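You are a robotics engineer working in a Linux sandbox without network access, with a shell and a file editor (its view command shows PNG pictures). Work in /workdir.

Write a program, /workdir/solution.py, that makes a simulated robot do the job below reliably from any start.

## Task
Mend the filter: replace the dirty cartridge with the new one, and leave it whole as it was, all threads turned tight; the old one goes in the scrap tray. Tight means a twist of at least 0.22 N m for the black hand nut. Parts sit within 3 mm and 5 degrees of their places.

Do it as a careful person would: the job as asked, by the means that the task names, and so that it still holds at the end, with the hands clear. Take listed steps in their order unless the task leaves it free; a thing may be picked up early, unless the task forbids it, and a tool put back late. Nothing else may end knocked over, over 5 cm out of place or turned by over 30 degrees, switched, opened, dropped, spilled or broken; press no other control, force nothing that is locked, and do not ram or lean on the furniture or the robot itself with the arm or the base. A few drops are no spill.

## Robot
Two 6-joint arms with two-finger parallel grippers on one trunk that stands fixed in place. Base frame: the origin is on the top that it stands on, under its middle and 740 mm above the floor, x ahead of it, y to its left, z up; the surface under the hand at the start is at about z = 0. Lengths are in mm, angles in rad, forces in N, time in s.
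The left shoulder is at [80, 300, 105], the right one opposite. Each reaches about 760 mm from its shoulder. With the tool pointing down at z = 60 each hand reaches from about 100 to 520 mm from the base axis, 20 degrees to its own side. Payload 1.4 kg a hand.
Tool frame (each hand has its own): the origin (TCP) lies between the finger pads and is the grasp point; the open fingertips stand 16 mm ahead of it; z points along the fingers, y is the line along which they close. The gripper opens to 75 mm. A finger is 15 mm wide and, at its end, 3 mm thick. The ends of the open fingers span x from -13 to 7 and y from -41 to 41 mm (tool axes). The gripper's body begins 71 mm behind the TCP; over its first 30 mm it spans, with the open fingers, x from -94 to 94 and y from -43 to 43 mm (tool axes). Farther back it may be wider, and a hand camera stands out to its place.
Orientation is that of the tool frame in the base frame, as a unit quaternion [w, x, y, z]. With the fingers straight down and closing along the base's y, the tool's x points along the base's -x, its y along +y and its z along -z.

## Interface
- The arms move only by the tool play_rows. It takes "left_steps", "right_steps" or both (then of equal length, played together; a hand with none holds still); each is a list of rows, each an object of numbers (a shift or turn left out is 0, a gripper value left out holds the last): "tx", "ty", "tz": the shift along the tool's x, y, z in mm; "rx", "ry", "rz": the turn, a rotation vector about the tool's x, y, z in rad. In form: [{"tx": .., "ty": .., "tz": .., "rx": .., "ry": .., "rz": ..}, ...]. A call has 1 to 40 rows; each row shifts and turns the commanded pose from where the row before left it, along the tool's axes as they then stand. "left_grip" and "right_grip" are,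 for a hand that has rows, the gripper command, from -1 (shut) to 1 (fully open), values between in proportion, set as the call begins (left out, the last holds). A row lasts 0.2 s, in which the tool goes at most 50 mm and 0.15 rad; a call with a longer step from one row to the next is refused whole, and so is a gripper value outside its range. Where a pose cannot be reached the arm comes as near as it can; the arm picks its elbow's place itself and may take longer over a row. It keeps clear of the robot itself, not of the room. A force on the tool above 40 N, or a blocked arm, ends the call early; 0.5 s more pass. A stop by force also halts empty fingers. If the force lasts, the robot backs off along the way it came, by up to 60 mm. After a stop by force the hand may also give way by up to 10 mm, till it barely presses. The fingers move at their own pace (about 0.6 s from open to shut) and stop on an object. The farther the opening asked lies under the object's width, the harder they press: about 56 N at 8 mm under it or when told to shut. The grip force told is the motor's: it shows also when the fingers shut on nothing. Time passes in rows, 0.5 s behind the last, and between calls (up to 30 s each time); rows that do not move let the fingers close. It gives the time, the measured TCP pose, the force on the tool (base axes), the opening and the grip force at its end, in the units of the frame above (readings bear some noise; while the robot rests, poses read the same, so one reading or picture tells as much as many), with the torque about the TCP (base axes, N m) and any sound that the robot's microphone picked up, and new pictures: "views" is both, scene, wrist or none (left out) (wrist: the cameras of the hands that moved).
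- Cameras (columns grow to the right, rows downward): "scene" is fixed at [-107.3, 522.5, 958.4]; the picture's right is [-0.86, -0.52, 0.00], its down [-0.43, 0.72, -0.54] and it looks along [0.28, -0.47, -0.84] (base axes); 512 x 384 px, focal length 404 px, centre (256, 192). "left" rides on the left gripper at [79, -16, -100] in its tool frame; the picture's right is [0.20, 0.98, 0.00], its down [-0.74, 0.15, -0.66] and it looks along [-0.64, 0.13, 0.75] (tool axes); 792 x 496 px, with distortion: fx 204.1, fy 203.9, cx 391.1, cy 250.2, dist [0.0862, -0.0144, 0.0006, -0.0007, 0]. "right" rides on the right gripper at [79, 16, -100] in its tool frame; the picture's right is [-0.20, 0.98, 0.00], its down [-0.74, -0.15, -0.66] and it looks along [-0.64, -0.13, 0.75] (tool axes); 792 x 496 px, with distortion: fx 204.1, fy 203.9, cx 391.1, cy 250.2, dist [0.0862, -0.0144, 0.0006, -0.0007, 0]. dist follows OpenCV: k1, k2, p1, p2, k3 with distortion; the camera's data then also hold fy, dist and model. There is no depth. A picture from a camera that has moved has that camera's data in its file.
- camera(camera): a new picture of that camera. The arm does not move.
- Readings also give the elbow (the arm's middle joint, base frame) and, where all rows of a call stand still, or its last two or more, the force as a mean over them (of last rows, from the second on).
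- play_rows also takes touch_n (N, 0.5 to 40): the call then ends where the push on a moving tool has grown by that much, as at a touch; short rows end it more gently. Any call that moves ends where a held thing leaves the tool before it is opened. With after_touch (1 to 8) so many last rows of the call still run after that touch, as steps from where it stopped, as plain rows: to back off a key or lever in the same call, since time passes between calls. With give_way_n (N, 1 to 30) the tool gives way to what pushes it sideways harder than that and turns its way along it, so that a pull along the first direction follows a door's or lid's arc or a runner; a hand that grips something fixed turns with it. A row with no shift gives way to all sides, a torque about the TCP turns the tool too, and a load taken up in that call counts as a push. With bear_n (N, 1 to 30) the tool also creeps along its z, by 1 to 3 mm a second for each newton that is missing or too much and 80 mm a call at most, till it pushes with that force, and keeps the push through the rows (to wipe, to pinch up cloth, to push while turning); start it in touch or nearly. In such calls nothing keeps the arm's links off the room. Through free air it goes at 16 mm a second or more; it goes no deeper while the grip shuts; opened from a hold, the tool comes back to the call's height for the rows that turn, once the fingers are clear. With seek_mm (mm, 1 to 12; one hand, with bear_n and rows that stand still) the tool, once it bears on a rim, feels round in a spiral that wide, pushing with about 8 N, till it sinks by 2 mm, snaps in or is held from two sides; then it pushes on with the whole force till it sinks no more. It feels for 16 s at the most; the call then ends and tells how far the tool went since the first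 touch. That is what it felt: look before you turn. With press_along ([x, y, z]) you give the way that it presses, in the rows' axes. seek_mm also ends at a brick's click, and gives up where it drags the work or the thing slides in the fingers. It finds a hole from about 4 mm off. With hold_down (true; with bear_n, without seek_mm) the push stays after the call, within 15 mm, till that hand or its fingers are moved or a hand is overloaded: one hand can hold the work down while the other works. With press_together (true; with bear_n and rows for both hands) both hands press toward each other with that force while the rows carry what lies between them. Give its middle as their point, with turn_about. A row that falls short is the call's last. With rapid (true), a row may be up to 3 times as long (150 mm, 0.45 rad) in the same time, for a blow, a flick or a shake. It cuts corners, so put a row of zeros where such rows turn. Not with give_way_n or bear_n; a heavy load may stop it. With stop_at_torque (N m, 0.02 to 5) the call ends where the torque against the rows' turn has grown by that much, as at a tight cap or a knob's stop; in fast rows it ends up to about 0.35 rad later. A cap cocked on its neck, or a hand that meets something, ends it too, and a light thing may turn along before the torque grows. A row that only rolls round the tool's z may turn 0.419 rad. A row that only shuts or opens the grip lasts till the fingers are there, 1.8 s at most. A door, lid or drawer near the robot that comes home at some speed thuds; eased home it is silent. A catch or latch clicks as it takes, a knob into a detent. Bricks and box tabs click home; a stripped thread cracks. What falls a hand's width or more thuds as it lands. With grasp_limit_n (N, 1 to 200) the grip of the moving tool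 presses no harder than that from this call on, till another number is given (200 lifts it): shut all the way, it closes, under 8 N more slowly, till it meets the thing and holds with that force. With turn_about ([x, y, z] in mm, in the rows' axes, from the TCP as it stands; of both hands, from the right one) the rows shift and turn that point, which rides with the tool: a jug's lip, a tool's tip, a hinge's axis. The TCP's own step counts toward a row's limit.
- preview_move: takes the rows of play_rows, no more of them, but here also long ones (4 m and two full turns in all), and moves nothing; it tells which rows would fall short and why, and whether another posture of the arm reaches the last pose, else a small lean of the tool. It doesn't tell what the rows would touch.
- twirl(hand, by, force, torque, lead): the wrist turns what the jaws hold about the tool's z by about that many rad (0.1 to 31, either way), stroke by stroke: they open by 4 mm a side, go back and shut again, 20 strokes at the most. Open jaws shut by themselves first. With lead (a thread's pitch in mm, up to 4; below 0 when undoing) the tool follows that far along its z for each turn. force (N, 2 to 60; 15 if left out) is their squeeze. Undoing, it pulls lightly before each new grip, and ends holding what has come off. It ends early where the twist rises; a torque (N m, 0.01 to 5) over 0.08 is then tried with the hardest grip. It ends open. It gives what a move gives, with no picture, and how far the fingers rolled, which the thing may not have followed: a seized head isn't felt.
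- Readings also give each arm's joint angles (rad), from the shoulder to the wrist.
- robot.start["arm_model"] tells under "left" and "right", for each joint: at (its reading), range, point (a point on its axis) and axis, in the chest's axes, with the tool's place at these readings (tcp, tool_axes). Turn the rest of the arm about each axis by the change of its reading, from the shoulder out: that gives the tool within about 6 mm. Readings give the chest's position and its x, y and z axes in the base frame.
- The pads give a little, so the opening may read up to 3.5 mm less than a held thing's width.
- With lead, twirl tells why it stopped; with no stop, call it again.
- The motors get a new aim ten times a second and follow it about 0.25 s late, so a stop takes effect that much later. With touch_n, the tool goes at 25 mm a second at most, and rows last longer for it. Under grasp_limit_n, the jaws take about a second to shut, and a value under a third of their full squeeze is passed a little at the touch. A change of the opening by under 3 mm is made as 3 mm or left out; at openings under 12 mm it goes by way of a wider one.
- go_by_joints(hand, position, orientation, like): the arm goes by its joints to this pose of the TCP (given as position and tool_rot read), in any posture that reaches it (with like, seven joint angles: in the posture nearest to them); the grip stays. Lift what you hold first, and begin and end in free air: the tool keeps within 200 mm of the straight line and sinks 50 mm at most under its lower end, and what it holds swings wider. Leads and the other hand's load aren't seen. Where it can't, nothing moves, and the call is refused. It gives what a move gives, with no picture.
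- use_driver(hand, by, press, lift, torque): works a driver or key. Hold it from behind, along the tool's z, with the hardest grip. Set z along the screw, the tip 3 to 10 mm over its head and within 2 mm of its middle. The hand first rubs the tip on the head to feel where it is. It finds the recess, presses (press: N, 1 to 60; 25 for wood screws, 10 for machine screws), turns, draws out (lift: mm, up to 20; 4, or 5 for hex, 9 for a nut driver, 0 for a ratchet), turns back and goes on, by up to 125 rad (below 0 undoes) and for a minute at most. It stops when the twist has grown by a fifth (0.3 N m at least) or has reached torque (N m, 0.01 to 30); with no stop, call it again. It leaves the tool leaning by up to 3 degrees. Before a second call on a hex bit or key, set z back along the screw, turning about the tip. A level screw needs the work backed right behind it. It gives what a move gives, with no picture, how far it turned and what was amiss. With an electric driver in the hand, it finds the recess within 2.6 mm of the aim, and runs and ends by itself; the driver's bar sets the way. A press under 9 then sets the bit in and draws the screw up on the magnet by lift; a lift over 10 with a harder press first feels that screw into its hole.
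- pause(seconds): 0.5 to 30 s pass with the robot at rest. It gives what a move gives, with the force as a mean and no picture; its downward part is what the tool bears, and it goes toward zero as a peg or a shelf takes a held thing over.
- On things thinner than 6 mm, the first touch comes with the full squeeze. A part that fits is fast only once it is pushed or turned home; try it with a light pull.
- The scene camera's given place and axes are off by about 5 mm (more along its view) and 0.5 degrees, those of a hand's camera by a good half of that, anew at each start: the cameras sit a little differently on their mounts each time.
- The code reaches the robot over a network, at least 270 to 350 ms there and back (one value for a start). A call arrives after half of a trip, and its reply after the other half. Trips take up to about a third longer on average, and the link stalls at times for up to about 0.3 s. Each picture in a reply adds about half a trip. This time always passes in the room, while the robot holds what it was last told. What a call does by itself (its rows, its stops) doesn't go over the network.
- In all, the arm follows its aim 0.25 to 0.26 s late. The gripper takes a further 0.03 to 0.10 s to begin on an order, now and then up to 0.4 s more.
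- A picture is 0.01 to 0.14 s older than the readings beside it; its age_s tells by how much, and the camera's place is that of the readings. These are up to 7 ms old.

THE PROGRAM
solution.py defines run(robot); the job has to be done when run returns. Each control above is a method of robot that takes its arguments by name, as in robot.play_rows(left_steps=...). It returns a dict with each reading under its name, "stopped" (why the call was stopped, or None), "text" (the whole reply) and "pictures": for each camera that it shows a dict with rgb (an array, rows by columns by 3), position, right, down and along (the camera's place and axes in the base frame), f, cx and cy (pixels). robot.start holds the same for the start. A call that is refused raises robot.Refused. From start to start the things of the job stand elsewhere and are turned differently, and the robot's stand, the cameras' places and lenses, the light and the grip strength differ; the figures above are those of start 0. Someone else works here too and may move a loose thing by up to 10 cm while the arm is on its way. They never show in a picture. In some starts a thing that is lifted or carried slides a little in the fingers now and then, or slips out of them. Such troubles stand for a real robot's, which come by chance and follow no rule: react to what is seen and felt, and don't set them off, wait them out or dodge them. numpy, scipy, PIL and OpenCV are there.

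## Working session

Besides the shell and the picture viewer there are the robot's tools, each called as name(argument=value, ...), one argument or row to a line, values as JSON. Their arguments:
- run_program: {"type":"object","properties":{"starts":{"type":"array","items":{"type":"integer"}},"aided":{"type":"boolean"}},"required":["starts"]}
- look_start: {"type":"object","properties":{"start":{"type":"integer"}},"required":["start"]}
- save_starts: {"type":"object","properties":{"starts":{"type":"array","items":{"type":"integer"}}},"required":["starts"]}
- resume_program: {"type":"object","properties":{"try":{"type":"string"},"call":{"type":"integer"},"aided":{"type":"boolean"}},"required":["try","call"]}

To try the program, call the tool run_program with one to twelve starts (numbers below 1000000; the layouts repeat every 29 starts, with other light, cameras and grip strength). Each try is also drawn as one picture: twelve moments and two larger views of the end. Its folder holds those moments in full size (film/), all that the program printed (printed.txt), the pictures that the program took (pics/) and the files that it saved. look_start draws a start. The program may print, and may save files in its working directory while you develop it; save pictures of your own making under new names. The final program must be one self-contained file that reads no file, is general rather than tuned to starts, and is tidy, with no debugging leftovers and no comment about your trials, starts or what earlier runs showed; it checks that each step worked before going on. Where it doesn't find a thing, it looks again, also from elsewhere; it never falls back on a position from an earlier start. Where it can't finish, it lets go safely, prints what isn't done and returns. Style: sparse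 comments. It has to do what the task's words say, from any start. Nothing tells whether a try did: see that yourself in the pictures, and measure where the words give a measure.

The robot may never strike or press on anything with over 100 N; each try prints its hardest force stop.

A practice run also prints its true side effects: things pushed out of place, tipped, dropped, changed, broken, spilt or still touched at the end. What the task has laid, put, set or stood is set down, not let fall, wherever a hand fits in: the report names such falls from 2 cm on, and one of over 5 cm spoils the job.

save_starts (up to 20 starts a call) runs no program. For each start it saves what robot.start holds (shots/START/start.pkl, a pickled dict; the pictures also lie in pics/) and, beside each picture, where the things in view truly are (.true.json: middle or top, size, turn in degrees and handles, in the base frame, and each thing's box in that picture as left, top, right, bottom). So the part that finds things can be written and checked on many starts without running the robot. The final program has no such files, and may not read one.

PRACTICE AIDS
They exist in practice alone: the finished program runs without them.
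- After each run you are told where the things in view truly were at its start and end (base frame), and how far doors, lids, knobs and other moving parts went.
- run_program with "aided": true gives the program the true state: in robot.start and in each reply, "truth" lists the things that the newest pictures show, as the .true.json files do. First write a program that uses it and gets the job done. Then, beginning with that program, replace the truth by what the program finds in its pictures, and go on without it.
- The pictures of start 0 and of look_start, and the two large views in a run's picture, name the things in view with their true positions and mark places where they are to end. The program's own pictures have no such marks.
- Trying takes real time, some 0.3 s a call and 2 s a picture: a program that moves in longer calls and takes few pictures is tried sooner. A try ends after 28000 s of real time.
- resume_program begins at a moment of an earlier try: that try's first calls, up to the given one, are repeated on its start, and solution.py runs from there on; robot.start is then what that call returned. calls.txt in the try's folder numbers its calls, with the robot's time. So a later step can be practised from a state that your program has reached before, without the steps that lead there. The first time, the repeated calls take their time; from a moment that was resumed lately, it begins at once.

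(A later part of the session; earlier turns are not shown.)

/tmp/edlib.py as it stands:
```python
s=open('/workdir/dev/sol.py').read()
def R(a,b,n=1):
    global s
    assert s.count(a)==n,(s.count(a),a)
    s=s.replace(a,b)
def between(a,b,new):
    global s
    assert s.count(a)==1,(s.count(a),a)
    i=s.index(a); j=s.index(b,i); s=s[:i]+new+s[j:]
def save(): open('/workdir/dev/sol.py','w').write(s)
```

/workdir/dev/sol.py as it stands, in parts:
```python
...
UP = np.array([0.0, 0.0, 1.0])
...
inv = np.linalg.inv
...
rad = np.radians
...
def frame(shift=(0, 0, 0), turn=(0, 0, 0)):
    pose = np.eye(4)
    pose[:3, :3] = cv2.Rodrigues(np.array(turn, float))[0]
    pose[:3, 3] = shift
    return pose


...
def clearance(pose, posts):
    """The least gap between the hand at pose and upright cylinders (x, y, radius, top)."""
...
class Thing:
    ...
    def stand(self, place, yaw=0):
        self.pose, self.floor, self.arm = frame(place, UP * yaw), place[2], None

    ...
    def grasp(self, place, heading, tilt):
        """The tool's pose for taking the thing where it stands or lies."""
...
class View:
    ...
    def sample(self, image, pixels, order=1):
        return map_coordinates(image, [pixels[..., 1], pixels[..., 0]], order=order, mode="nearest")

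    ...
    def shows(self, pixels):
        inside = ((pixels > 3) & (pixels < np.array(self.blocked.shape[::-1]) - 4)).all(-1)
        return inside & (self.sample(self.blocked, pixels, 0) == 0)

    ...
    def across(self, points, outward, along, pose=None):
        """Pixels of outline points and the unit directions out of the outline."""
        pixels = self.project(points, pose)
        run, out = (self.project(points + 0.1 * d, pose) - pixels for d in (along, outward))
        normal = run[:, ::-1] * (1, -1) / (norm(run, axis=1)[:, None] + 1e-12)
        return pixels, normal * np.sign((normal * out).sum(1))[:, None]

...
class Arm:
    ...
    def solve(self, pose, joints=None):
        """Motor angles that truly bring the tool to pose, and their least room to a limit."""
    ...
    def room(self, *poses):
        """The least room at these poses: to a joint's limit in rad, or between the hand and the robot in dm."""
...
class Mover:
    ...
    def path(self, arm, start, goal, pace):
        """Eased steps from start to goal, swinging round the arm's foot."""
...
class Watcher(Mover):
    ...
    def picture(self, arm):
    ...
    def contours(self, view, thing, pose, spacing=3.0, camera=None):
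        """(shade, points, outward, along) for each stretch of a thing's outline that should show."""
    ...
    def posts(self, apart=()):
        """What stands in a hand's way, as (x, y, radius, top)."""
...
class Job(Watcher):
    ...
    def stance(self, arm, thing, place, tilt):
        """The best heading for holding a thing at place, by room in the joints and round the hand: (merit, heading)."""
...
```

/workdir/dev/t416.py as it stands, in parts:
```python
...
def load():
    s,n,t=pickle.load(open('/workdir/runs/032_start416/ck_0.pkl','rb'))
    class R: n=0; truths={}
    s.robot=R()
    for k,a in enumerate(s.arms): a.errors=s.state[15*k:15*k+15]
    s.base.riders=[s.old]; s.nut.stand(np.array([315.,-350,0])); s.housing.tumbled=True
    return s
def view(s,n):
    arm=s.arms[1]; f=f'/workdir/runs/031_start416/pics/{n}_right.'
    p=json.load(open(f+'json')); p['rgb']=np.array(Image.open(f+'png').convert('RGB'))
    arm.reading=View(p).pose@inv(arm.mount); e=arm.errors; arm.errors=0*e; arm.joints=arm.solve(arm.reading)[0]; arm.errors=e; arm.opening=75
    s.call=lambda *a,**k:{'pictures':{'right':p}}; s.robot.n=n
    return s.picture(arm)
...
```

View /tmp/z.png

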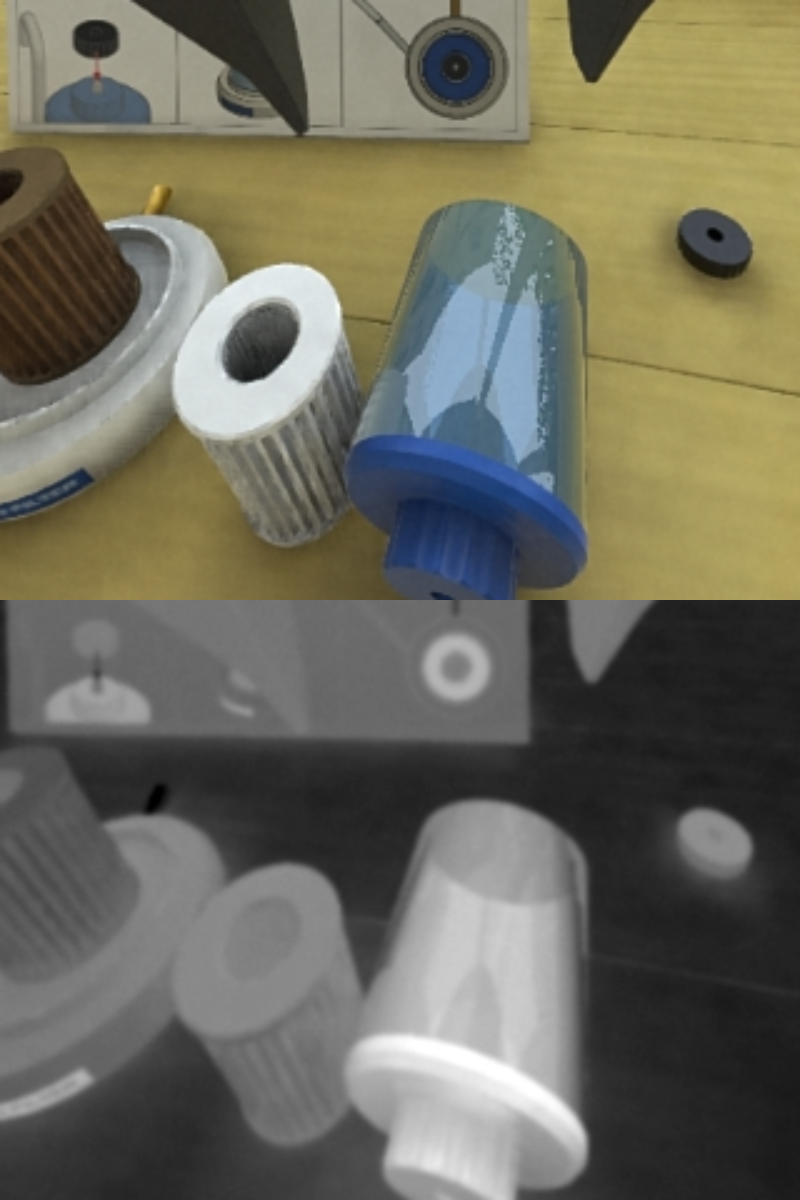

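```bash
cd /workdir && sed -n 1,70p dev/mockf.py; sed -n 1,200p dev/mock.py; cat dev/harness.py; ls runs/031_start416/pics | tail -20
```

```text
"""coverage of fallen poses: python mockf.py seed count"""
from mock import *
import copy
rng=np.random.default_rng(int(sys.argv[1])); cache={}
for i in range(int(sys.argv[2])):
    k=int(rng.integers(29))
    if k not in cache:
        m=build(k)
        with contextlib.redirect_stdout(io.StringIO()): m.survey()
        cache[k]=m
    m=copy.deepcopy(cache[k]); m.steps=Job(m.robot).steps and [(m.nut,m.put_aside,'x')]
    which=rng.choice(['new','housing','nut','nut2','old'],p=[.3,.3,.1,.1,.2]) if len(sys.argv)<4 else sys.argv[3]
    t=getattr(m,which.rstrip('2')); arm=m.arms[0 if which=='old' else 1 if which=='new' else int(m.base.place[1]<0)]
    m.base.riders={'new':[],'old':[],'housing':[m.new],'nut':[m.new,m.housing]}[which.rstrip('2')]
    if which!='old': m.new.pose=None
    t.pose=None
    while True:
        p=arm.foot+polar(rng.uniform(170,400),rng.uniform(-1.2,1.2)); po=m.posts()
        if (norm(po[:,:2]-p[:2],axis=1)-po[:,2]).min()>t.height/2+25 and (p[0]<360 or abs(p[1])>330): break
    yaw=rng.uniform(-np.pi,np.pi); t.stand(p,yaw); t.pitch=2 if which=='nut2' else 1
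    put={'old':m.put_in_tray,'nut':m.screw_on,'nut2':m.screw_on}.get(which,m.put_on_base)
    m.steps=[(t,put,'x')]; m.minroom=9; m.mingap=(99,); m.low=99; f=io.StringIO(); t0=time.time(); ok=True
    with contextlib.redirect_stdout(f):
        try: m.transfer(t,put)
        except Trouble as e: print('GAVE UP',e); ok=False
    L=f.getvalue().split('\n'); sb=[l for l in L if l.startswith('Set')]
    print('OK ' if ok and not sb else 'ok ' if ok else 'BAD',k,which,arm.side[0],'r%.0f b%.1f yaw%.0f'%(arm.distance(p),arm.bearing(p),np.degrees(wrap(yaw-arm.bearing(p)))),'room %.2f gap %d low %d'%(m.minroom,m.mingap[0],m.low),'%.0fs'%(time.time()-t0),'|',' | '.join((l.split('] ')[1].split(' spout')[0] if l[0]=='t' else 'd%.0f '%norm(np.array(l.split('[')[1].split(']')[0].split(),float)-p)+l.split('] ')[1]) for l in [l for l in L if l.startswith(('take','spot'))][:2]),sb[:1] or '',flush=True)
import sys,json,pickle,glob,time,io,contextlib
import sol
from sol import *
np.set_printoptions(precision=2,suppress=True,linewidth=170)
class R:
    Refused=KeyError
class M(sol.Job):
    def mark(s): pass
    def debug(s,*a): pass
    def setup(s,T):
        s.base.stand(np.array([900,0,0.])); s.T=T; s.rows=0; s.calls=0; s.pics=0; s.minroom=9; s.mingap=(99,); s.turned=0; s.bare|=s.picture(None).plan(None); s.see_tray(None)
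    def call(s,arm,rows,**o):
        s.calls+=1; s.rows+=len(rows); P=arm.ordered
        for r in rows:
            v=np.array([r.get(k,0) for k in ("tx","ty","tz","rx","ry","rz")],float)
            assert norm(v[:3])<=50 and norm(v[3:])<=.15,v
            P=P@frame(v[:3],v[3:]); arm.joints,room=arm.solve(P,arm.joints); s.minroom=min(s.minroom,arm.room(P))
            g=clearance(P,s.posts([t for t in s.things if t.pose is not None and norm((apply(t.pose@t.body,UP*t.grip.level if t.grip else UP)-P[:3,3])[:2])<30 or t.pitch]))
            t=arm.held
            if t and (P@t.in_hand)[2,2]<.98 and P[2,3]>t.radius+35:
                s.low=min(getattr(s,'low',99),apply(P@t.in_hand@t.body,polar(t.radius,rad(np.arange(0,360,20))[:,None],(0,t.height)).reshape(-1,3))[:,2].min())
            s.low=min(getattr(s,'low',99),(apply(P,HAND[:,:3])[:,2]-HAND[:,3])[HAND[:,3]>12].min())
            s.mingap=min(s.mingap,(round(g),s.steps[0][2] if s.steps else 'end',tuple(P[:3,3].round())))
        arm.reading=P
        g=o.get(arm.side+'_grip')
        if g is not None: arm.opening=s.steps[0][0].grip.width if g==-1 else (g+1)*OPEN/2
        if arm.held: arm.held.pose=arm.pose@arm.held.in_hand
        arm.moment=np.array([0,0,.5 if arm.opening<40 else 0])
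        return dict(stopped=None,text="")
    def picture(s,arm):
        s.pics+=1
        class V:
            wood=None
            def plan(v,m):
                b=(GRID[...,0]>-60)&(GRID[...,1]>-600)
                l=s.T['leaflet']; a=rad(l['yaw']); d=GRID[...,:2]-l['centre'][:2]
                b&=~((abs(d@[np.cos(a),np.sin(a)])<210)&(d@[-np.sin(a),np.cos(a)]>-97))
                b&=(abs(GRID[...,:2]-s.T['scrap tray']['centre'][:2])>(70,85)).any(-1)
                return b
        return V()
    def adjust(s,*a): return True
    def lock_on(s,*a):
        s.base.stand(np.array([*s.T['black hand nut']['centre'][:2],0.])); s.spout[int(s.T['water filter base']['yaw']+146)%360]=1; return True
    def scan(s,*a): return 1,frame([*s.T['black hand nut']['centre'][:2],0.])
    def check_hold(s,*a): s.pics+=1; return True
    def pick_out(s,arm,view,thing,*a):
        thing.stand(np.array([*s.T['cartridge']['centre'][:2],0.])); return True
    def sight(s,*a): return True
    def see_tray(s,v): s.tray=frame([*s.T['scrap tray']['centre'][:2],4.],UP*np.pi/2); return True
    def level_on_rod(s,arm,t,g): s.pics+=1; return g
    def comes_away(s,arm): return s.nut.seat>152
    def start_thread(s,arm,h):
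        try: return sol.Job.start_thread(s,arm,h)
        except Trouble as e:
            if 'catch' not in str(e): raise
        s.mount(s.nut,151.5)
def build(k):
    st=pickle.load(open(f'/workdir/shots/{k}/start.pkl','rb'))
    T={t['name']:t for t in json.load(open(glob.glob(f'/workdir/shots/{k}/pics/*scene*.true.json')[0]))['things']}
    if 'scrap tray' not in T: return None
    r=R(); r.start=st; m=M(r); m.setup(T); return m
for k in map(int,sys.argv[1:] if __name__=='__main__' else []):
    st=pickle.load(open(f'/workdir/shots/{k}/start.pkl','rb'))
    T={t['name']:t for t in json.load(open(glob.glob(f'/workdir/shots/{k}/pics/*scene*.true.json')[0]))['things']}
    if 'scrap tray' not in T: continue
    r=R(); r.start=st; m=M(r); m.setup(T); t0=time.time()
    f=io.StringIO()
    with contextlib.redirect_stdout(f):
        try: m.mend(); m.withdraw()
        except Trouble as e: print('GAVE UP',e)
    print('##',k,'calls',m.calls,'rows',m.rows,'pics',m.pics,'room %.2f'%m.minroom,'gap',m.mingap[0],m.mingap[1],np.array(m.mingap[2]),'%.0fs'%(time.time()-t0))
    for l in f.getvalue().split('\n'):
        if l.startswith(('take','Set','GAVE','spot')): print('   ',l)
import pickle, cv2, numpy as np, glob, traceback
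np.set_printoptions(precision=2,suppress=True,linewidth=170)
def pack(r):
    r=dict(r); r['pictures']={c:{**p,'rgb':cv2.imencode('.png',p['rgb'])[1]} for c,p in (r.get('pictures') or {}).items()}; return r
def unpack(r):
    r=dict(r); r['pictures']={c:{**p,'rgb':cv2.imdecode(p['rgb'],1)} for c,p in r['pictures'].items()}; return r
def getlog(run):
    out=[]
    with open(sorted(glob.glob(f'/workdir/runs/{run}*/log.pk'),key=len)[0],'rb') as f:
        while True:
            try: out.append(pickle.load(f))
            except EOFError: return out
class End(BaseException): pass
class Rec:
    """logs calls; with `old` (a log) the first calls are answered from it"""
    def __init__(s,robot,old=None,upto=None):
        s.robot=robot; s.old=old[:None if upto is None else upto+1] if old else None; s.n=0
        s.start=unpack(old[0][2]) if old else robot.start
        s.Refused=robot.Refused if robot else type('Refused',(Exception,),{})
        s.f=open('log.pk','wb') if robot else None
        s.last=s.start; s.truths={}; s.put('start',{},s.start)
    def put(s,name,k,r):
        s.last=r
        for t in r.get('truth') or []: s.truths[t['name']]=t
        if s.f: pickle.dump((name,k,pack(r)),s.f); s.f.flush()
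    def __getattr__(s,name):
        def call(**k):
            s.n+=1
            if s.old and s.n<len(s.old):
                if s.old[s.n][0]!=name: print('REPLAY MISMATCH',s.n,name,s.old[s.n][0]); raise End
                r=unpack(s.old[s.n][2]); k=s.old[s.n][1]
            elif s.robot is None: raise End
            else: r=getattr(s.robot,name)(**k)
            s.put(name,k,r); return r
        return call
def save(b,name):
    r=b.robot; b.robot=None
    pickle.dump((b,r.n,r.truths),open(f'ck_{name}.pkl','wb')); b.robot=r
    print('CHECKPOINT',name,'after call',r.n)
def restore(robot,run,name):
    b,n,t=pickle.load(open(glob.glob(f'/workdir/runs/{run}*/ck_{name}.pkl')[0],'rb'))
    b.robot=Rec(robot); b.robot.n=n; b.robot.truths=t
    for k,a in enumerate(b.arms): a.errors=b.state[15*k:15*k+15]
    return b
189_right.json
189_right.png
197_right.json
197_right.png
200_right.json
200_right.png
203_right.json
203_right.png
206_right.json
206_right.png
209_right.json
209_right.png
217_right.json
217_right.png
221_right.json
221_right.png
225_right.json
225_right.png
229_right.json
229_right.png
```

```bash
cd /tmp && cat > e33.py <<'EOF'
from edlib import *
R('''        table = np.median(rgb[self.wood], axis=0)''','''        self.deep_blue = np.clip(10 * ((b - r) / (b + r + 1) - 0.2), 0, 1)
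        table = np.median(rgb[self.wood], axis=0)''')
R('''                votes.append(np.tanh(fall / 0.2) * view.shows(pixels))
''','''                vote = np.tanh(fall / 0.2) * view.shows(pixels)
                if shade == "blue" and thing.pitch:
                    # the clear wall is bluish too, so its open end could pass for the cap
                    vote *= 0.3 + 0.7 * view.sample(view.deep_blue, pixels - 3 * normal)
                votes.append(vote)
''')
save()
EOF
python e33.py && cd /workdir/dev && python t416.py; ls /workdir/runs | tr '\n' ' '; grep -l "pitch 1" /workdir/runs/*/log.txt
```

```text
[ 0.23  0.64  1.12  8.69 -3.02 -2.01]
217 [ 221.7  -369.07  200.66] 20.240073585113144
search housing [(0.39, [228.0, -246.0], 0, 0), (0.25, [266.0, -182.0], -105, 1)]
False
176 0.0 [0. 0.] -0.0
-4 0.076147445 [ 199. -221.] 8.0
225 [ 213.72 -234.4   208.04] 17.6979527189591
search housing [(0.33, [222.0, -238.0], 0, 0), (0.45, [214.0, -236.0], 178, 1)]
False
176 0.40622315 [ 215. -237.] 176.0
-4 0.13109353 [ 225. -243.] 5.0
003_start0 004_start0 004_start10 004_start17 004_start5 005_start0 006_start0 007_start0 008_start0 009_start0 010_start0 011_start0 012_start0 013_start0 014_start4 015_start1 015_start10 015_start4 015_start6 016_start13 016_start15 016_start19 016_start24 016_start6 016_start8 017_start10 017_start4 018_start10 018_start4 019_start1 019_start15 019_start24 019_start6 019_start8 020_start1 020_start20 020_start24 020_start27 020_start3 020_start8 021_start102 021_start107 021_start115 021_start128 022_start3 023_start3 024_start205 024_start208 024_start210 024_start212 024_start214 024_start217 024_start219 024_start221 024_start224 024_start225 024_start226 024_start228 025_start208 026_start316 026_start317 026_start318 026_start319 026_start320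 026_start321 026_start322 026_start323 026_start324 026_start325 026_start326 026_start327 027_start316 027_start320 027_start322 028_start316 028_start322 028_start323 029_start323 030_start316 031_start415 031_start416 031_start417 031_start418 031_start419 031_start420 031_start421 031_start422 031_start423 031_start424 031_start425 031_start426 032_start416 tmp /workdir/runs/028_start323/log.txt
/workdir/runs/029_start323/log.txt
/workdir/runs/030_start316/log.txt
```

```bash
cd /workdir/dev && cat > /tmp/v416.py <<'EOF'
import sys; sys.path.insert(0,'/workdir/dev')
from t416 import *
ims=[]
for n in (217,221,225,229):
    s=load(); arm=s.arms[1]; v=view(s,n); s.housing.pitch=1; t=s.housing
    pose=frame((215,-237,0),UP*rad(176))
    im=cv2.resize(v.picture['rgb'][...,::-1],None,fx=3,fy=3,interpolation=cv2.INTER_CUBIC)
    sat=(v.picture['rgb'].astype(float)); sat=(sat[...,2]-sat[...,0])/(sat[...,2]+sat[...,0]+1)
    bl={k:cv2.GaussianBlur(x,(0,0),1.2) for k,x in v.shades.items()}
    for shade,p,o,a in s.contours(v,t,pose,5):
        px,nm=v.across(p,o,a,inv(pose)@v.pose)
        f=np.tanh((v.sample(bl[shade],px-2*nm)-v.sample(bl[shade],px+2*nm))/.2)
        print(n,shade,len(p),'votes',f.round(1),'sat',v.sample(sat,px-3*nm).round(2))
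        for q,ff in zip(px,f): cv2.circle(im,tuple(((q+.5)*3).astype(int).tolist()),3,(0,255,0) if ff>.5 else (0,0,255),-1)
    im[cv2.resize(v.blocked,None,fx=3,fy=3,interpolation=0)>0]//=2
    ims.append(cv2.resize(im[:1000,500:1900][::-1,::-1],None,fx=.6,fy=.6))
cv2.imwrite('/tmp/z.png',np.vstack([np.hstack(ims[:2]),np.hstack(ims[2:])]))
EOF
python /tmp/v416.py; grep -n "search housing" /workdir/runs/*/log.txt | cut -c1-200
```

```text
221 blue 21 votes [ 0.2  0.5  0.4  0.2  0.3  0.4  0.5  0.6  0.4  0.1 -0.2 -0.5 -0.7 -0.8 -0.8 -0.8 -0.1  0.   0.1  0.1  0.1] sat [-0.23  0.09  0.08 -0.22 -0.21 -0.18  0.09  0.08 -0.02  0.12  0.13  0.2   0.22  0.18  0.25  0.26  0.28  0.2   0.18  0.16  0.15]
221 blue 4 votes [-0.2  0.1  0.4  0.3] sat [0.48 0.47 0.48 0.51]
225 blue 33 votes [1.  1.  1.  1.  0.9 0.9 0.9 0.8 0.9 0.9 0.9 0.8 0.9 0.9 0.9 0.9 0.8 0.8 1.  0.7 0.8 0.9 0.7 0.7 0.8 0.9 0.9 0.9 0.6 0.8 0.8 0.8 0.8] sat [0.36 0.4  0.44 0.5  0.51 0.49 0.46 0.5  0.52 0.53 0.5  0.49 0.51 0.51 0.5  0.48 0.43 0.37 0.21 0.28 0.29 0.12 0.24 0.01 0.01 0.04 0.06 0.07 0.21 0.21 0.19 0.17 0.15]
225 blue 12 votes [0.9 1.  0.7 0.7 0.7 0.7 0.8 0.9 0.9 0.7 0.7 0.7] sat [0.43 0.36 0.16 0.08 0.09 0.08 0.11 0.24 0.15 0.11 0.12 0.13]
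225 hole 16 votes [ 0.5  0.5  0.5  0.5  0.5  0.5  0.4  0.3 -0.1 -0.2 -0.4 -0.2 -0.  -0.1 -0.3 -0.2] sat [0.47 0.47 0.48 0.45 0.44 0.44 0.32 0.37 0.13 0.12 0.12 0.12 0.13 0.12 0.13 0.13]
229 blue 22 votes [ 0.2  0.4  0.3  0.2  0.2  0.4  0.5  0.6  0.4  0.1 -0.6 -0.8 -0.8 -0.9 -0.8 -0.9 -0.4 -0.1  0.1  0.1  0.1  0.1] sat [-0.23  0.09  0.07 -0.22 -0.22 -0.19  0.09  0.09 -0.06  0.11  0.15  0.2   0.21  0.1   0.27  0.26  0.23  0.21  0.18  0.17  0.15  0.14]
229 blue 3 votes [0.  0.3 0.4] sat [0.48 0.47 0.51]
/workdir/runs/024_start228/log.txt:291:search housing [(0.29, [273.0, -64.0], 0, 0), (0.45, [253.0, 8.0], 173, 1)]
/workdir/runs/024_start228/log.txt:293:search housing [(0.26, [344.0, 152.0], 0, 0), (0.34, [250.0, -2.0], 163, 1)]
/workdir/runs/024_start228/log.txt:295:search housing [(0.32, [289.0, -91.0], 0, 0), (0.5, [246.0, 9.0], 133, 1)]
/workdir/runs/024_start228/log.txt:298:search housing [(0.25, [367.0, 141.0], 0, 0), (0.32, [344.0, 149.0], -65, 1)]
/workdir/runs/024_start228/log.txt:301:search housing [(0.46, [352.0, 49.0], 0, 0), (0.19, [33.0, 67.0], -120, 1)]
/workdir/runs/024_start228/log.txt:305:search housing [(0.82, [179.0, 588.0], 0, 0), (0.39, [181.0, 618.0], 57, 1)]
/workdir/runs/024_start228/log.txt:309:search housing [(0.88, [176.0, 584.0], 0, 0), (0.74, [178.0, 608.0], 32, 1)]
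/workdir/runs/024_start228/log.txt:312:search housing [(0.88, [177.0, 583.0], 0, 0), (0.7, [184.0, 616.0], 34, 1)]
/workdir/runs/028_start316/log.txt:297:search housing [(0.79, [314.0, -504.0], 0, 0)]
/workdir/runs/028_start323/log.txt:329:search housing [(0.33, [238.0, 504.0], 0, 0), (0.71, [257.0, 535.0], -32, 1)]
/workdir/runs/028_start323/log.txt:334:search housing [(0.26, [251.0, 533.0], 0, 0), (0.78, [256.0, 537.0], -32, 1)]
/workdir/runs/029_start323/log.txt:2:search housing [(0.36, [410.0, 534.0], 0, 0), (0.28, [185.0, 402.0], -178, 1)]
/workdir/runs/029_start323/log.txt:4:search housing [(0.41, [438.0, 555.0], 0, 0), (0.38, [461.0, 589.0], 26, 1)]
/workdir/runs/029_start323/log.txt:6:search housing [(0.22, [80.0, 635.0], 0, 0), (0.23, [196.0, 428.0], -177, 1)]
/workdir/runs/029_start323/log.txt:8:search housing [(0.27, [301.0, 19.0], 0, 0), (0.4, [363.0, 233.0], -39, 1)]
/workdir/runs/029_start323/log.txt:10:search housing [(0.33, [410.0, 581.0], 0, 0), (0.22, [433.0, 657.0], -6, 1)]
/workdir/runs/029_start323/log.txt:12:search housing [(0.26, [326.0, 7.0], 0, 0), (0.5, [373.0, 221.0], -18, 1)]
/workdir/runs/029_start323/log.txt:20:search housing [(0.03, [360.0, 215.0], -141, 1)]
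/workdir/runs/029_start323/log.txt:30:search housing [(0.27, [320.0, 20.0], 0, 0), (0.43, [408.0, 214.0], -8, 1)]
/workdir/runs/029_start323/log.txt:32:search housing [(0.3, [346.0, 10.0], 0, 0), (0.44, [426.0, 213.0], -12, 1)]
/workdir/runs/029_start323/log.txt:34:search housing [(0.34, [410.0, 536.0], 0, 0), (0.28, [181.0, 394.0], 177, 1)]
/workdir/runs/029_start323/log.txt:36:search housing [(0.36, [300.0, 18.0], 0, 0), (0.4, [262.0, -64.0], -146, 1)]
/workdir/runs/029_start323/log.txt:38:search housing [(0.32, [439.0, 567.0], 0, 0), (0.43, [422.0, 240.0], -20, 1)]
/workdir/runs/029_start323/log.txt:40:search housing [(0.25, [390.0, 552.0], 0, 0), (0.23, [184.0, 413.0], -173, 1)]
/workdir/runs/029_start323/log.txt:42:search housing [(0.33, [362.0, -18.0], 0, 0), (0.51, [212.0, -94.0], 35, 1)]
/workdir/runs/029_start323/log.txt:46:search housing [(0.28, [344.0, -146.0], 0, 0), (0.42, [212.0, -246.0], 159, 1)]
/workdir/runs/029_start323/log.txt:48:search housing [(0.24, [329.0, -90.0], 0, 0), (0.46, [298.0, 122.0], 172, 1)]
/workdir/runs/029_start323/log.txt:51:search housing [(0.33, [411.0, 89.0], 0, 0), (0.41, [231.0, 163.0], -56, 1)]
/workdir/runs/029_start323/log.txt:54:search housing [(0.3, [346.0, 10.0], 0, 0), (0.4, [374.0, -25.0], -83, 1)]
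/workdir/runs/029_start323/log.txt:57:search housing [(0.26, [360.0, -168.0], 0, 0), (0.25, [213.0, -198.0], -170, 1)]
/workdir/runs/029_start323/log.txt:60:search housing [(0.33, [412.0, 581.0], 0, 0), (0.24, [433.0, 657.0], -6, 1)]
/workdir/runs/029_start323/log.txt:63:search housing [(0.29, [384.0, -144.0], 0, 0), (0.44, [382.0, -34.0], -23, 1)]
/workdir/runs/029_start323/log.txt:66:search housing [(0.31, [440.0, 569.0], 0, 0), (0.58, [485.0, 620.0], -37, 1)]
/workdir/runs/029_start323/log.txt:70:search housing [(0.28, [215.0, -557.0], 0, 0), (0.27, [220.0, -581.0], -108, 1)]
/workdir/runs/029_start323/log.txt:72:search housing [(0.18, [549.0, -319.0], 0, 0), (0.37, [376.0, -40.0], -11, 1)]
/workdir/runs/029_start323/log.txt:75:search housing [(0.44, [143.0, -167.0], 0, 0), (0.44, [170.0, -285.0], 135, 1)]
/workdir/runs/029_start323/log.txt:78:search housing [(0.32, [198.0, -583.0], 0, 0), (0.33, [257.0, -641.0], 77, 1)]
/workdir/runs/029_start323/log.txt:80:search housing [(0.27, [283.0, -586.0], 0, 0), (0.34, [413.0, -598.0], 169, 1)]
/workdir/runs/029_start323/log.txt:83:search housing [(0.33, [413.0, 581.0], 0, 0), (0.59, [484.0, 627.0], -68, 1)]
/workdir/runs/029_start323/log.txt:92:search housing [(0.35, [410.0, 536.0], 0, 0), (0.29, [181.0, 394.0], 177, 1)]
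/workdir/runs/029_start323/log.txt:94:search housing [(0.42, [438.0, 557.0], 0, 0), (0.43, [421.0, 239.0], -18, 1)]
/workdir/runs/029_start323/log.txt:96:search housing [(0.26, [390.0, 543.0], 0, 0), (0.24, [190.0, 426.0], -155, 1)]
/workdir/runs/029_start323/log.txt:98:search housing [(0.34, [412.0, 582.0], 0, 0), (0.23, [433.0, 657.0], -6, 1)]
/workdir/runs/029_start323/log.txt:100:search housing [(0.31, [440.0, 569.0], 0, 0), (0.58, [484.0, 621.0], -45, 1)]
/workdir/runs/029_start323/log.txt:103:search housing [(0.26, [309.0, 34.0], 0, 0), (0.44, [407.0, 215.0], -9, 1)]
/workdir/runs/029_start323/log.txt:105:search housing [(0.33, [412.0, 582.0], 0, 0), (0.61, [484.0, 629.0], -68, 1)]
/workdir/runs/029_start323/log.txt:114:search housing [(0.36, [410.0, 539.0], 0, 0), (0.27, [180.0, 393.0], 177, 1)]
/workdir/runs/029_start323/log.txt:116:search housing [(0.34, [437.0, 567.0], 0, 0), (0.43, [422.0, 240.0], -20, 1)]
/workdir/runs/029_start323/log.txt:118:search housing [(0.2, [91.0, 636.0], 0, 0), (0.25, [191.0, 428.0], -155, 1)]
/workdir/runs/029_start323/log.txt:120:search housing [(0.32, [410.0, 581.0], 0, 0), (0.19, [285.0, 739.0], -101, 1)]
/workdir/runs/029_start323/log.txt:122:search housing [(0.42, [440.0, 558.0], 0, 0), (0.57, [482.0, 620.0], -30, 1)]
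/workdir/runs/029_start323/log.txt:125:search housing [(0.25, [309.0, 36.0], 0, 0), (0.44, [406.0, 217.0], -9, 1)]
/workdir/runs/029_start323/log.txt:127:search housing [(0.33, [412.0, 581.0], 0, 0), (0.59, [484.0, 628.0], -68, 1)]
/workdir/runs/029_start323/log.txt:136:search housing [(0.34, [410.0, 539.0], 0, 0), (0.27, [180.0, 391.0], 175, 1)]
/workdir/runs/029_start323/log.txt:138:search housing [(0.41, [439.0, 556.0], 0, 0), (0.43, [422.0, 239.0], -22, 1)]
/workdir/runs/029_start323/log.txt:140:search housing [(0.21, [82.0, 635.0], 0, 0), (0.24, [191.0, 428.0], -153, 1)]
/workdir/runs/029_start323/log.txt:142:search housing [(0.33, [412.0, 582.0], 0, 0), (0.26, [433.0, 608.0], -66, 1)]
/workdir/runs/029_start323/log.txt:144:search housing [(0.4, [439.0, 559.0], 0, 0), (0.58, [481.0, 620.0], -43, 1)]
/workdir/runs/029_start323/log.txt:147:search housing [(0.25, [309.0, 33.0], 0, 0), (0.44, [408.0, 219.0], -15, 1)]
/workdir/runs/029_start323/log.txt:149:search housing [(0.33, [414.0, 582.0], 0, 0), (0.59, [484.0, 629.0], -68, 1)]
/workdir/runs/029_start323/log.txt:158:search housing [(0.35, [410.0, 538.0], 0, 0), (0.27, [180.0, 395.0], 177, 1)]
/workdir/runs/029_start323/log.txt:160:search housing [(0.4, [437.0, 559.0], 0, 0), (0.43, [422.0, 241.0], -20, 1)]
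/workdir/runs/029_start323/log.txt:162:search housing [(0.19, [81.0, 636.0], 0, 0), (0.24, [190.0, 428.0], -153, 1)]
/workdir/runs/029_start323/log.txt:164:search housing [(0.33, [410.0, 583.0], 0, 0), (0.22, [433.0, 657.0], -6, 1)]
/workdir/runs/029_start323/log.txt:166:search housing [(0.42, [439.0, 556.0], 0, 0), (0.57, [483.0, 621.0], -32, 1)]
/workdir/runs/029_start323/log.txt:169:search housing [(0.29, [383.0, 228.0], 0, 0), (0.44, [410.0, 219.0], -15, 1)]
/workdir/runs/029_start323/log.txt:171:search housing [(0.32, [410.0, 581.0], 0, 0), (0.6, [484.0, 630.0], -68, 1)]
/workdir/runs/029_start323/log.txt:180:search housing [(0.37, [410.0, 538.0], 0, 0), (0.31, [179.0, 390.0], 176, 1)]
/workdir/runs/029_start323/log.txt:182:search housing [(0.35, [442.0, 567.0], 0, 0), (0.44, [423.0, 238.0], -20, 1)]
/workdir/runs/029_start323/log.txt:184:search housing [(0.28, [390.0, 553.0], 0, 0), (0.22, [189.0, 428.0], -153, 1)]
/workdir/runs/029_start323/log.txt:186:search housing [(0.33, [411.0, 582.0], 0, 0), (0.28, [433.0, 608.0], -66, 1)]
/workdir/runs/029_start323/log.txt:188:search housing [(0.36, [440.0, 569.0], 0, 0), (0.58, [483.0, 622.0], -33, 1)]
/workdir/runs/029_start323/log.txt:191:search housing [(0.26, [309.0, 34.0], 0, 0), (0.44, [407.0, 217.0], -11, 1)]
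/workdir/runs/029_start323/log.txt:193:search housing [(0.32, [412.0, 583.0], 0, 0), (0.6, [484.0, 630.0], -68, 1)]
/workdir/runs/029_start323/log.txt:202:search housing [(0.34, [410.0, 537.0], 0, 0), (0.25, [180.0, 394.0], 177, 1)]
/workdir/runs/029_start323/log.txt:204:search housing [(0.33, [439.0, 567.0], 0, 0), (0.43, [422.0, 239.0], -18, 1)]
/workdir/runs/029_start323/log.txt:206:search housing [(0.27, [390.0, 553.0], 0, 0), (0.26, [190.0, 428.0], -153, 1)]
/workdir/runs/029_start323/log.txt:208:search housing [(0.32, [411.0, 583.0], 0, 0), (0.17, [305.0, 740.0], -94, 1)]
/workdir/runs/029_start323/log.txt:210:search housing [(0.41, [437.0, 559.0], 0, 0), (0.58, [481.0, 624.0], -33, 1)]
/workdir/runs/029_start323/log.txt:213:search housing [(0.28, [321.0, 23.0], 0, 0), (0.44, [408.0, 220.0], -15, 1)]
/workdir/runs/029_start323/log.txt:215:search housing [(0.33, [415.0, 583.0], 0, 0), (0.61, [484.0, 629.0], -68, 1)]
/workdir/runs/029_start323/log.txt:224:search housing [(0.35, [410.0, 537.0], 0, 0), (0.3, [182.0, 395.0], 180, 1)]
/workdir/runs/029_start323/log.txt:226:search housing [(0.42, [438.0, 558.0], 0, 0), (0.44, [423.0, 239.0], -20, 1)]
/workdir/runs/029_start323/log.txt:228:search housing [(0.26, [390.0, 545.0], 0, 0), (0.23, [190.0, 428.0], -155, 1)]
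/workdir/runs/029_start323/log.txt:230:search housing [(0.33, [411.0, 584.0], 0, 0), (0.22, [433.0, 657.0], -6, 1)]
/workdir/runs/029_start323/log.txt:232:search housing [(0.33, [437.0, 569.0], 0, 0), (0.6, [480.0, 623.0], -43, 1)]
/workdir/runs/029_start323/log.txt:241:search housing [(0.36, [410.0, 540.0], 0, 0), (0.3, [184.0, 399.0], -176, 1)]
/workdir/runs/029_start323/log.txt:243:search housing [(0.42, [436.0, 558.0], 0, 0), (0.43, [422.0, 239.0], -20, 1)]
/workdir/runs/029_start323/log.txt:245:search housing [(0.26, [390.0, 547.0], 0, 0), (0.24, [183.0, 415.0], -171, 1)]
/workdir/runs/029_start323/log.txt:247:search housing [(0.33, [410.0, 585.0], 0, 0), (0.25, [433.0, 611.0], -66, 1)]
/workdir/runs/029_start323/log.txt:249:search housing [(0.3, [440.0, 569.0], 0, 0), (0.58, [480.0, 621.0], -41, 1)]
/workdir/runs/029_start323/log.txt:252:search housing [(0.29, [379.0, 232.0], 0, 0), (0.44, [408.0, 221.0], -15, 1)]
/workdir/runs/029_start323/log.txt:254:search housing [(0.32, [411.0, 584.0], 0, 0), (0.6, [484.0, 631.0], -68, 1)]
/workdir/runs/029_start323/log.txt:263:search housing [(0.35, [410.0, 539.0], 0, 0), (0.29, [182.0, 398.0], -178, 1)]
/workdir/runs/029_start323/log.txt:265:search housing [(0.41, [438.0, 560.0], 0, 0), (0.44, [422.0, 239.0], -18, 1)]
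/workdir/runs/029_start323/log.txt:267:search housing [(0.27, [390.0, 547.0], 0, 0), (0.25, [189.0, 428.0], -153, 1)]
/workdir/runs/029_start323/log.txt:269:search housing [(0.32, [409.0, 583.0], 0, 0), (0.18, [289.0, 740.0], -101, 1)]
/workdir/runs/029_start323/log.txt:271:search housing [(0.42, [438.0, 559.0], 0, 0), (0.57, [480.0, 621.0], -41, 1)]
/workdir/runs/029_start323/log.txt:280:search housing [(0.35, [410.0, 538.0], 0, 0), (0.31, [184.0, 401.0], -174, 1)]
/workdir/runs/029_start323/log.txt:282:search housing [(0.33, [437.0, 567.0], 0, 0), (0.43, [422.0, 240.0], -18, 1)]
/workdir/runs/029_start323/log.txt:284:search housing [(0.27, [390.0, 550.0], 0, 0), (0.26, [187.0, 426.0], -155, 1)]
/workdir/runs/029_start323/log.txt:286:search housing [(0.33, [410.0, 582.0], 0, 0), (0.27, [433.0, 609.0], -64, 1)]
/workdir/runs/029_start323/log.txt:288:search housing [(0.33, [440.0, 569.0], 0, 0), (0.59, [479.0, 621.0], -33, 1)]
/workdir/runs/029_start323/log.txt:291:search housing [(0.28, [310.0, 36.0], 0, 0), (0.44, [405.0, 219.0], -11, 1)]
/workdir/runs/029_start323/log.txt:293:search housing [(0.33, [411.0, 584.0], 0, 0), (0.63, [483.0, 631.0], -68, 1)]
/workdir/runs/029_start323/log.txt:302:search housing [(0.35, [410.0, 539.0], 0, 0), (0.31, [182.0, 398.0], -178, 1)]
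/workdir/runs/029_start323/log.txt:304:search housing [(0.34, [437.0, 567.0], 0, 0), (0.43, [422.0, 239.0], -18, 1)]
/workdir/runs/029_start323/log.txt:306:search housing [(0.18, [76.0, 636.0], 0, 0), (0.26, [187.0, 426.0], -155, 1)]
/workdir/runs/029_start323/log.txt:308:search housing [(0.32, [407.0, 584.0], 0, 0), (0.22, [430.0, 628.0], -34, 1)]
/workdir/runs/029_start323/log.txt:310:search housing [(0.43, [436.0, 560.0], 0, 0), (0.57, [477.0, 621.0], -28, 1)]
/workdir/runs/029_start323/log.txt:313:search housing [(0.27, [321.0, 21.0], 0, 0), (0.44, [407.0, 220.0], -15, 1)]
/workdir/runs/029_start323/log.txt:315:search housing [(0.32, [408.0, 584.0], 0, 0), (0.65, [484.0, 633.0], -68, 1)]
/workdir/runs/029_start323/log.txt:324:search housing [(0.37, [410.0, 541.0], 0, 0), (0.29, [181.0, 397.0], -178, 1)]
/workdir/runs/029_start323/log.txt:326:search housing [(0.4, [434.0, 557.0], 0, 0), (0.43, [421.0, 240.0], -18, 1)]
/workdir/runs/029_start323/log.txt:328:search housing [(0.28, [390.0, 556.0], 0, 0), (0.23, [182.0, 416.0], -169, 1)]
/workdir/runs/029_start323/log.txt:330:search housing [(0.34, [411.0, 586.0], 0, 0), (0.26, [430.0, 611.0], -64, 1)]
/workdir/runs/029_start323/log.txt:332:search housing [(0.3, [437.0, 569.0], 0, 0), (0.58, [496.0, 634.0], -75, 1)]
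/workdir/runs/029_start323/log.txt:341:search housing [(0.32, [407.0, 537.0], 0, 0), (0.29, [181.0, 397.0], -178, 1)]
/workdir/runs/029_start323/log.txt:343:search housing [(0.39, [434.0, 559.0], 0, 0), (0.43, [421.0, 240.0], -18, 1)]
/workdir/runs/029_start323/log.txt:345:search housing [(0.27, [390.0, 556.0], 0, 0), (0.28, [187.0, 425.0], -157, 1)]
/workdir/runs/029_start323/log.txt:347:search housing [(0.33, [408.0, 586.0], 0, 0), (0.13, [284.0, 757.0], -68, 1)]
/workdir/runs/029_start323/log.txt:349:search housing [(0.32, [440.0, 569.0], 0, 0), (0.58, [479.0, 622.0], -33, 1)]
/workdir/runs/029_start323/log.txt:352:search housing [(0.27, [312.0, 32.0], 0, 0), (0.44, [408.0, 220.0], -15, 1)]
/workdir/runs/029_start323/log.txt:354:search housing [(0.32, [409.0, 584.0], 0, 0), (0.61, [484.0, 633.0], -68, 1)]
/workdir/runs/029_start323/log.txt:363:search housing [(0.35, [410.0, 541.0], 0, 0), (0.33, [185.0, 402.0], -172, 1)]
/workdir/runs/029_start323/log.txt:365:search housing [(0.4, [434.0, 556.0], 0, 0), (0.52, [461.0, 606.0], -20, 1)]
/workdir/runs/029_start323/log.txt:368:search housing [(0.27, [390.0, 547.0], 0, 0), (0.24, [188.0, 428.0], -153, 1)]
/workdir/runs/029_start323/log.txt:370:search housing [(0.33, [410.0, 585.0], 0, 0), (0.27, [433.0, 612.0], -66, 1)]
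/workdir/runs/029_start323/log.txt:372:search housing [(0.42, [436.0, 561.0], 0, 0), (0.58, [478.0, 622.0], -28, 1)]
/workdir/runs/029_start323/log.txt:375:search housing [(0.28, [309.0, 34.0], 0, 0), (0.44, [405.0, 218.0], -9, 1)]
/workdir/runs/029_start323/log.txt:377:search housing [(0.33, [410.0, 586.0], 0, 0), (0.62, [484.0, 634.0], -68, 1)]
/workdir/runs/029_start323/log.txt:380:search housing [(0.31, [348.0, 9.0], 0, 0), (0.45, [425.0, 216.0], -17, 1)]
/workdir/runs/029_start323/log.txt:389:search housing [(0.26, [312.0, 33.0], 0, 0), (0.44, [409.0, 221.0], -15, 1)]
/workdir/runs/029_start323/log.txt:391:search housing [(0.3, [346.0, 12.0], 0, 0), (0.45, [424.0, 217.0], -17, 1)]
```

View /tmp/z.png

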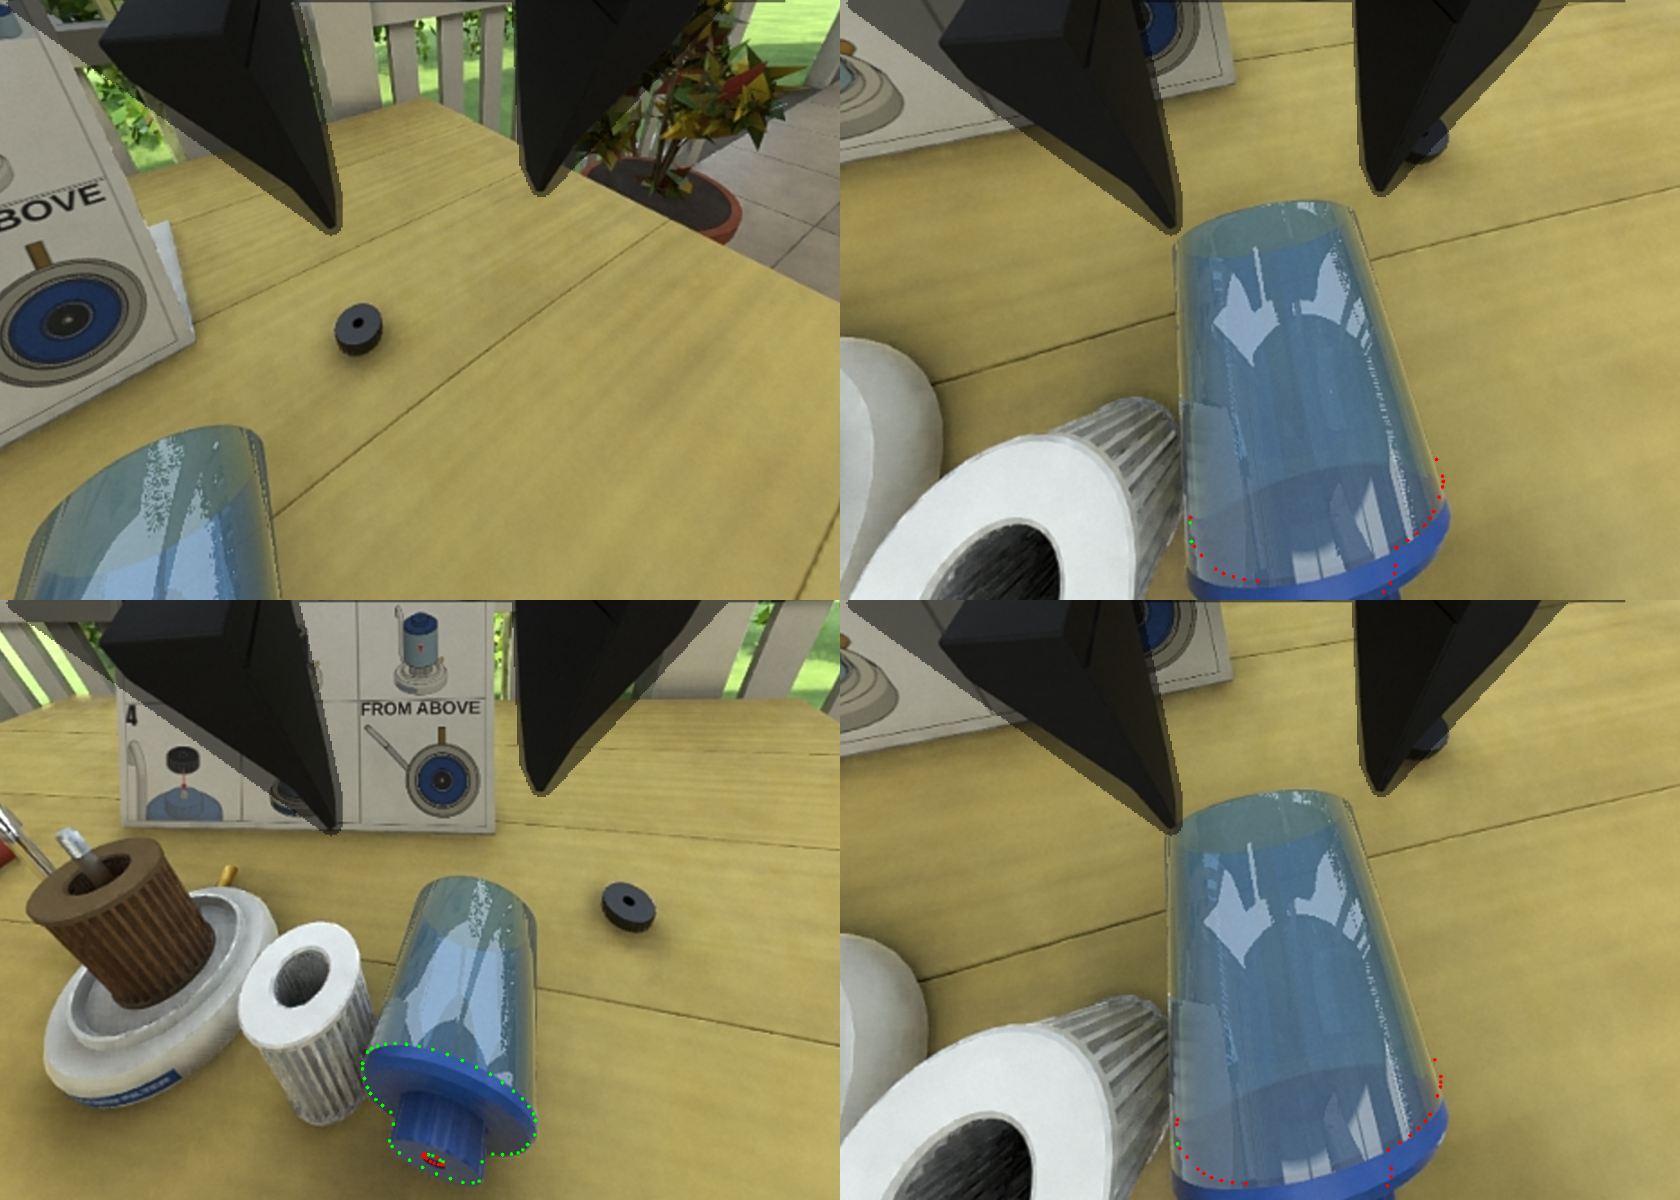

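```bash
cd /tmp && cat > e34.py <<'EOF'
from edlib import *
R('''        self.deep_blue = np.clip(10 * ((b - r) / (b + r + 1) - 0.2), 0, 1)
''','''        self.deep_blue = b > 1.75 * r + 5
''')
R('''                vote = np.tanh(fall / 0.2) * view.shows(pixels)
                if shade == "blue" and thing.pitch:
                    # the clear wall is bluish too, so its open end could pass for the cap
                    vote *= 0.3 + 0.7 * view.sample(view.deep_blue, pixels - 3 * normal)
                votes.append(vote)
''','''                votes.append(np.tanh(fall / 0.2) * view.shows(pixels))
''')
save()
EOF
python e34.py; cat > /tmp/c416.py <<'EOF'
import sys; sys.path.insert(0,'/workdir/dev')
from t416 import *
s=load(); t=s.housing; t.pitch=1; t.stand(np.array([213.,-235,0]),rad(176))
print('new',s.new.place,'base',s.base.place)
for arm in s.arms:
    for tilt in (-45,-35,-25,-10,10,25,35,45,55):
        h=s.stance(arm,t,t.place,rad(tilt)); P=t.grasp(t.place,h[1],rad(tilt))
        print(arm.side,tilt,np.round(h,2),P[:3,3].round(),'room %.2f'%arm.room(P),'clear %.0f'%clearance(P,s.posts([t])),arm.solve(P)[0].round(2))
print(arm.limits)
EOF
cd /workdir/dev; python /tmp/c416.py
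```

```text
new [ 196.43 -159.65    0.15] base [219.71 -28.73  -0.16]
left -45 [-3187.59    -3.21] [ 152. -231.   47.] room -1.00 clear 14 [ 1.68  1.39  0.18  1.58  2.33 -1.44]
left -35 [-3187.99    -3.21] [ 153. -231.   47.] room -1.00 clear 14 [ 1.65  1.22  0.44  1.46  2.16 -1.49]
left -25 [-3188.68    -3.21] [ 154. -231.   47.] room -1.00 clear 13 [ 1.61  1.26  0.27  1.56  1.99 -1.54]
left -10 [-3190.21    -3.21] [ 157. -231.   47.] room -1.00 clear 11 [ 1.53  1.16  0.39  1.54  1.72 -1.61]
left 10 [-3315.53    -0.07] [ 157. -231.   47.] room -1.00 clear -11 [1.37 1.16 0.34 1.55 1.72 1.37]
left 25 [-3250.31    -0.07] [ 154. -231.   47.] room -1.00 clear -0 [1.46 1.07 0.52 1.42 1.98 1.44]
left 35 [-3202.65    -0.07] [ 153. -231.   47.] room -1.00 clear 7 [ 1.51  1.4  -0.13  1.74  2.16  1.48]
left 45 [-3185.46    -0.07] [ 152. -231.   47.] room -1.00 clear 12 [ 1.57  1.36 -0.    1.68  2.33  1.54]
left 55 [-3185.01    -0.07] [ 151. -231.   47.] room -1.00 clear 12 [1.61 1.11 0.58 1.38 2.51 1.59]
right -45 [-1057.62     3.07] [ 152. -231.   47.] room -0.24 clear 14 [ 2.39 -0.11  2.64  1.09  2.08 -0.48]
right -35 [-884.19    3.07] [ 153. -231.   47.] room -0.24 clear 14 [ 2.3  -0.34  2.65  1.12  2.03 -0.64]
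right -25 [-850.9     3.07] [ 154. -231.   47.] room -0.24 clear 13 [ 2.14 -0.55  2.64  1.14  1.97 -0.84]
right -10 [-744.75    3.07] [ 157. -231.   47.] room -0.21 clear 11 [ 1.76 -0.77  2.61  1.17  1.79 -1.27]
right 10 [-816.74   -0.07] [ 157. -231.   47.] room 0.06 clear -11 [ 0.83 -0.74  2.54  1.04  1.76  0.94]
right 25 [-385.77   -0.07] [ 154. -231.   47.] room -0.08 clear -0 [ 1.29 -0.84  2.58  1.13  2.05  1.38]
right 35 [-566.4    -0.07] [ 153. -231.   47.] room -0.15 clear 7 [ 1.66 -0.76  2.59  1.24  2.23  1.8 ]
right 45 [-683.81   -0.07] [ 152. -231.   47.] room -0.19 clear 12 [ 1.96 -0.58  2.6   1.36  2.31  2.22]
right 55 [-1619.79    -0.07] [ 151. -231.   47.] room -0.50 clear 12 [ 2.17 -0.35  2.61  1.43  2.32  2.56]
[[-2.58  3.02]
 [-1.54  2.06]
 [ 0.03  3.05]
 [-1.54  1.54]
 [ 0.03  3.11]
 [-2.06  2.06]]
```

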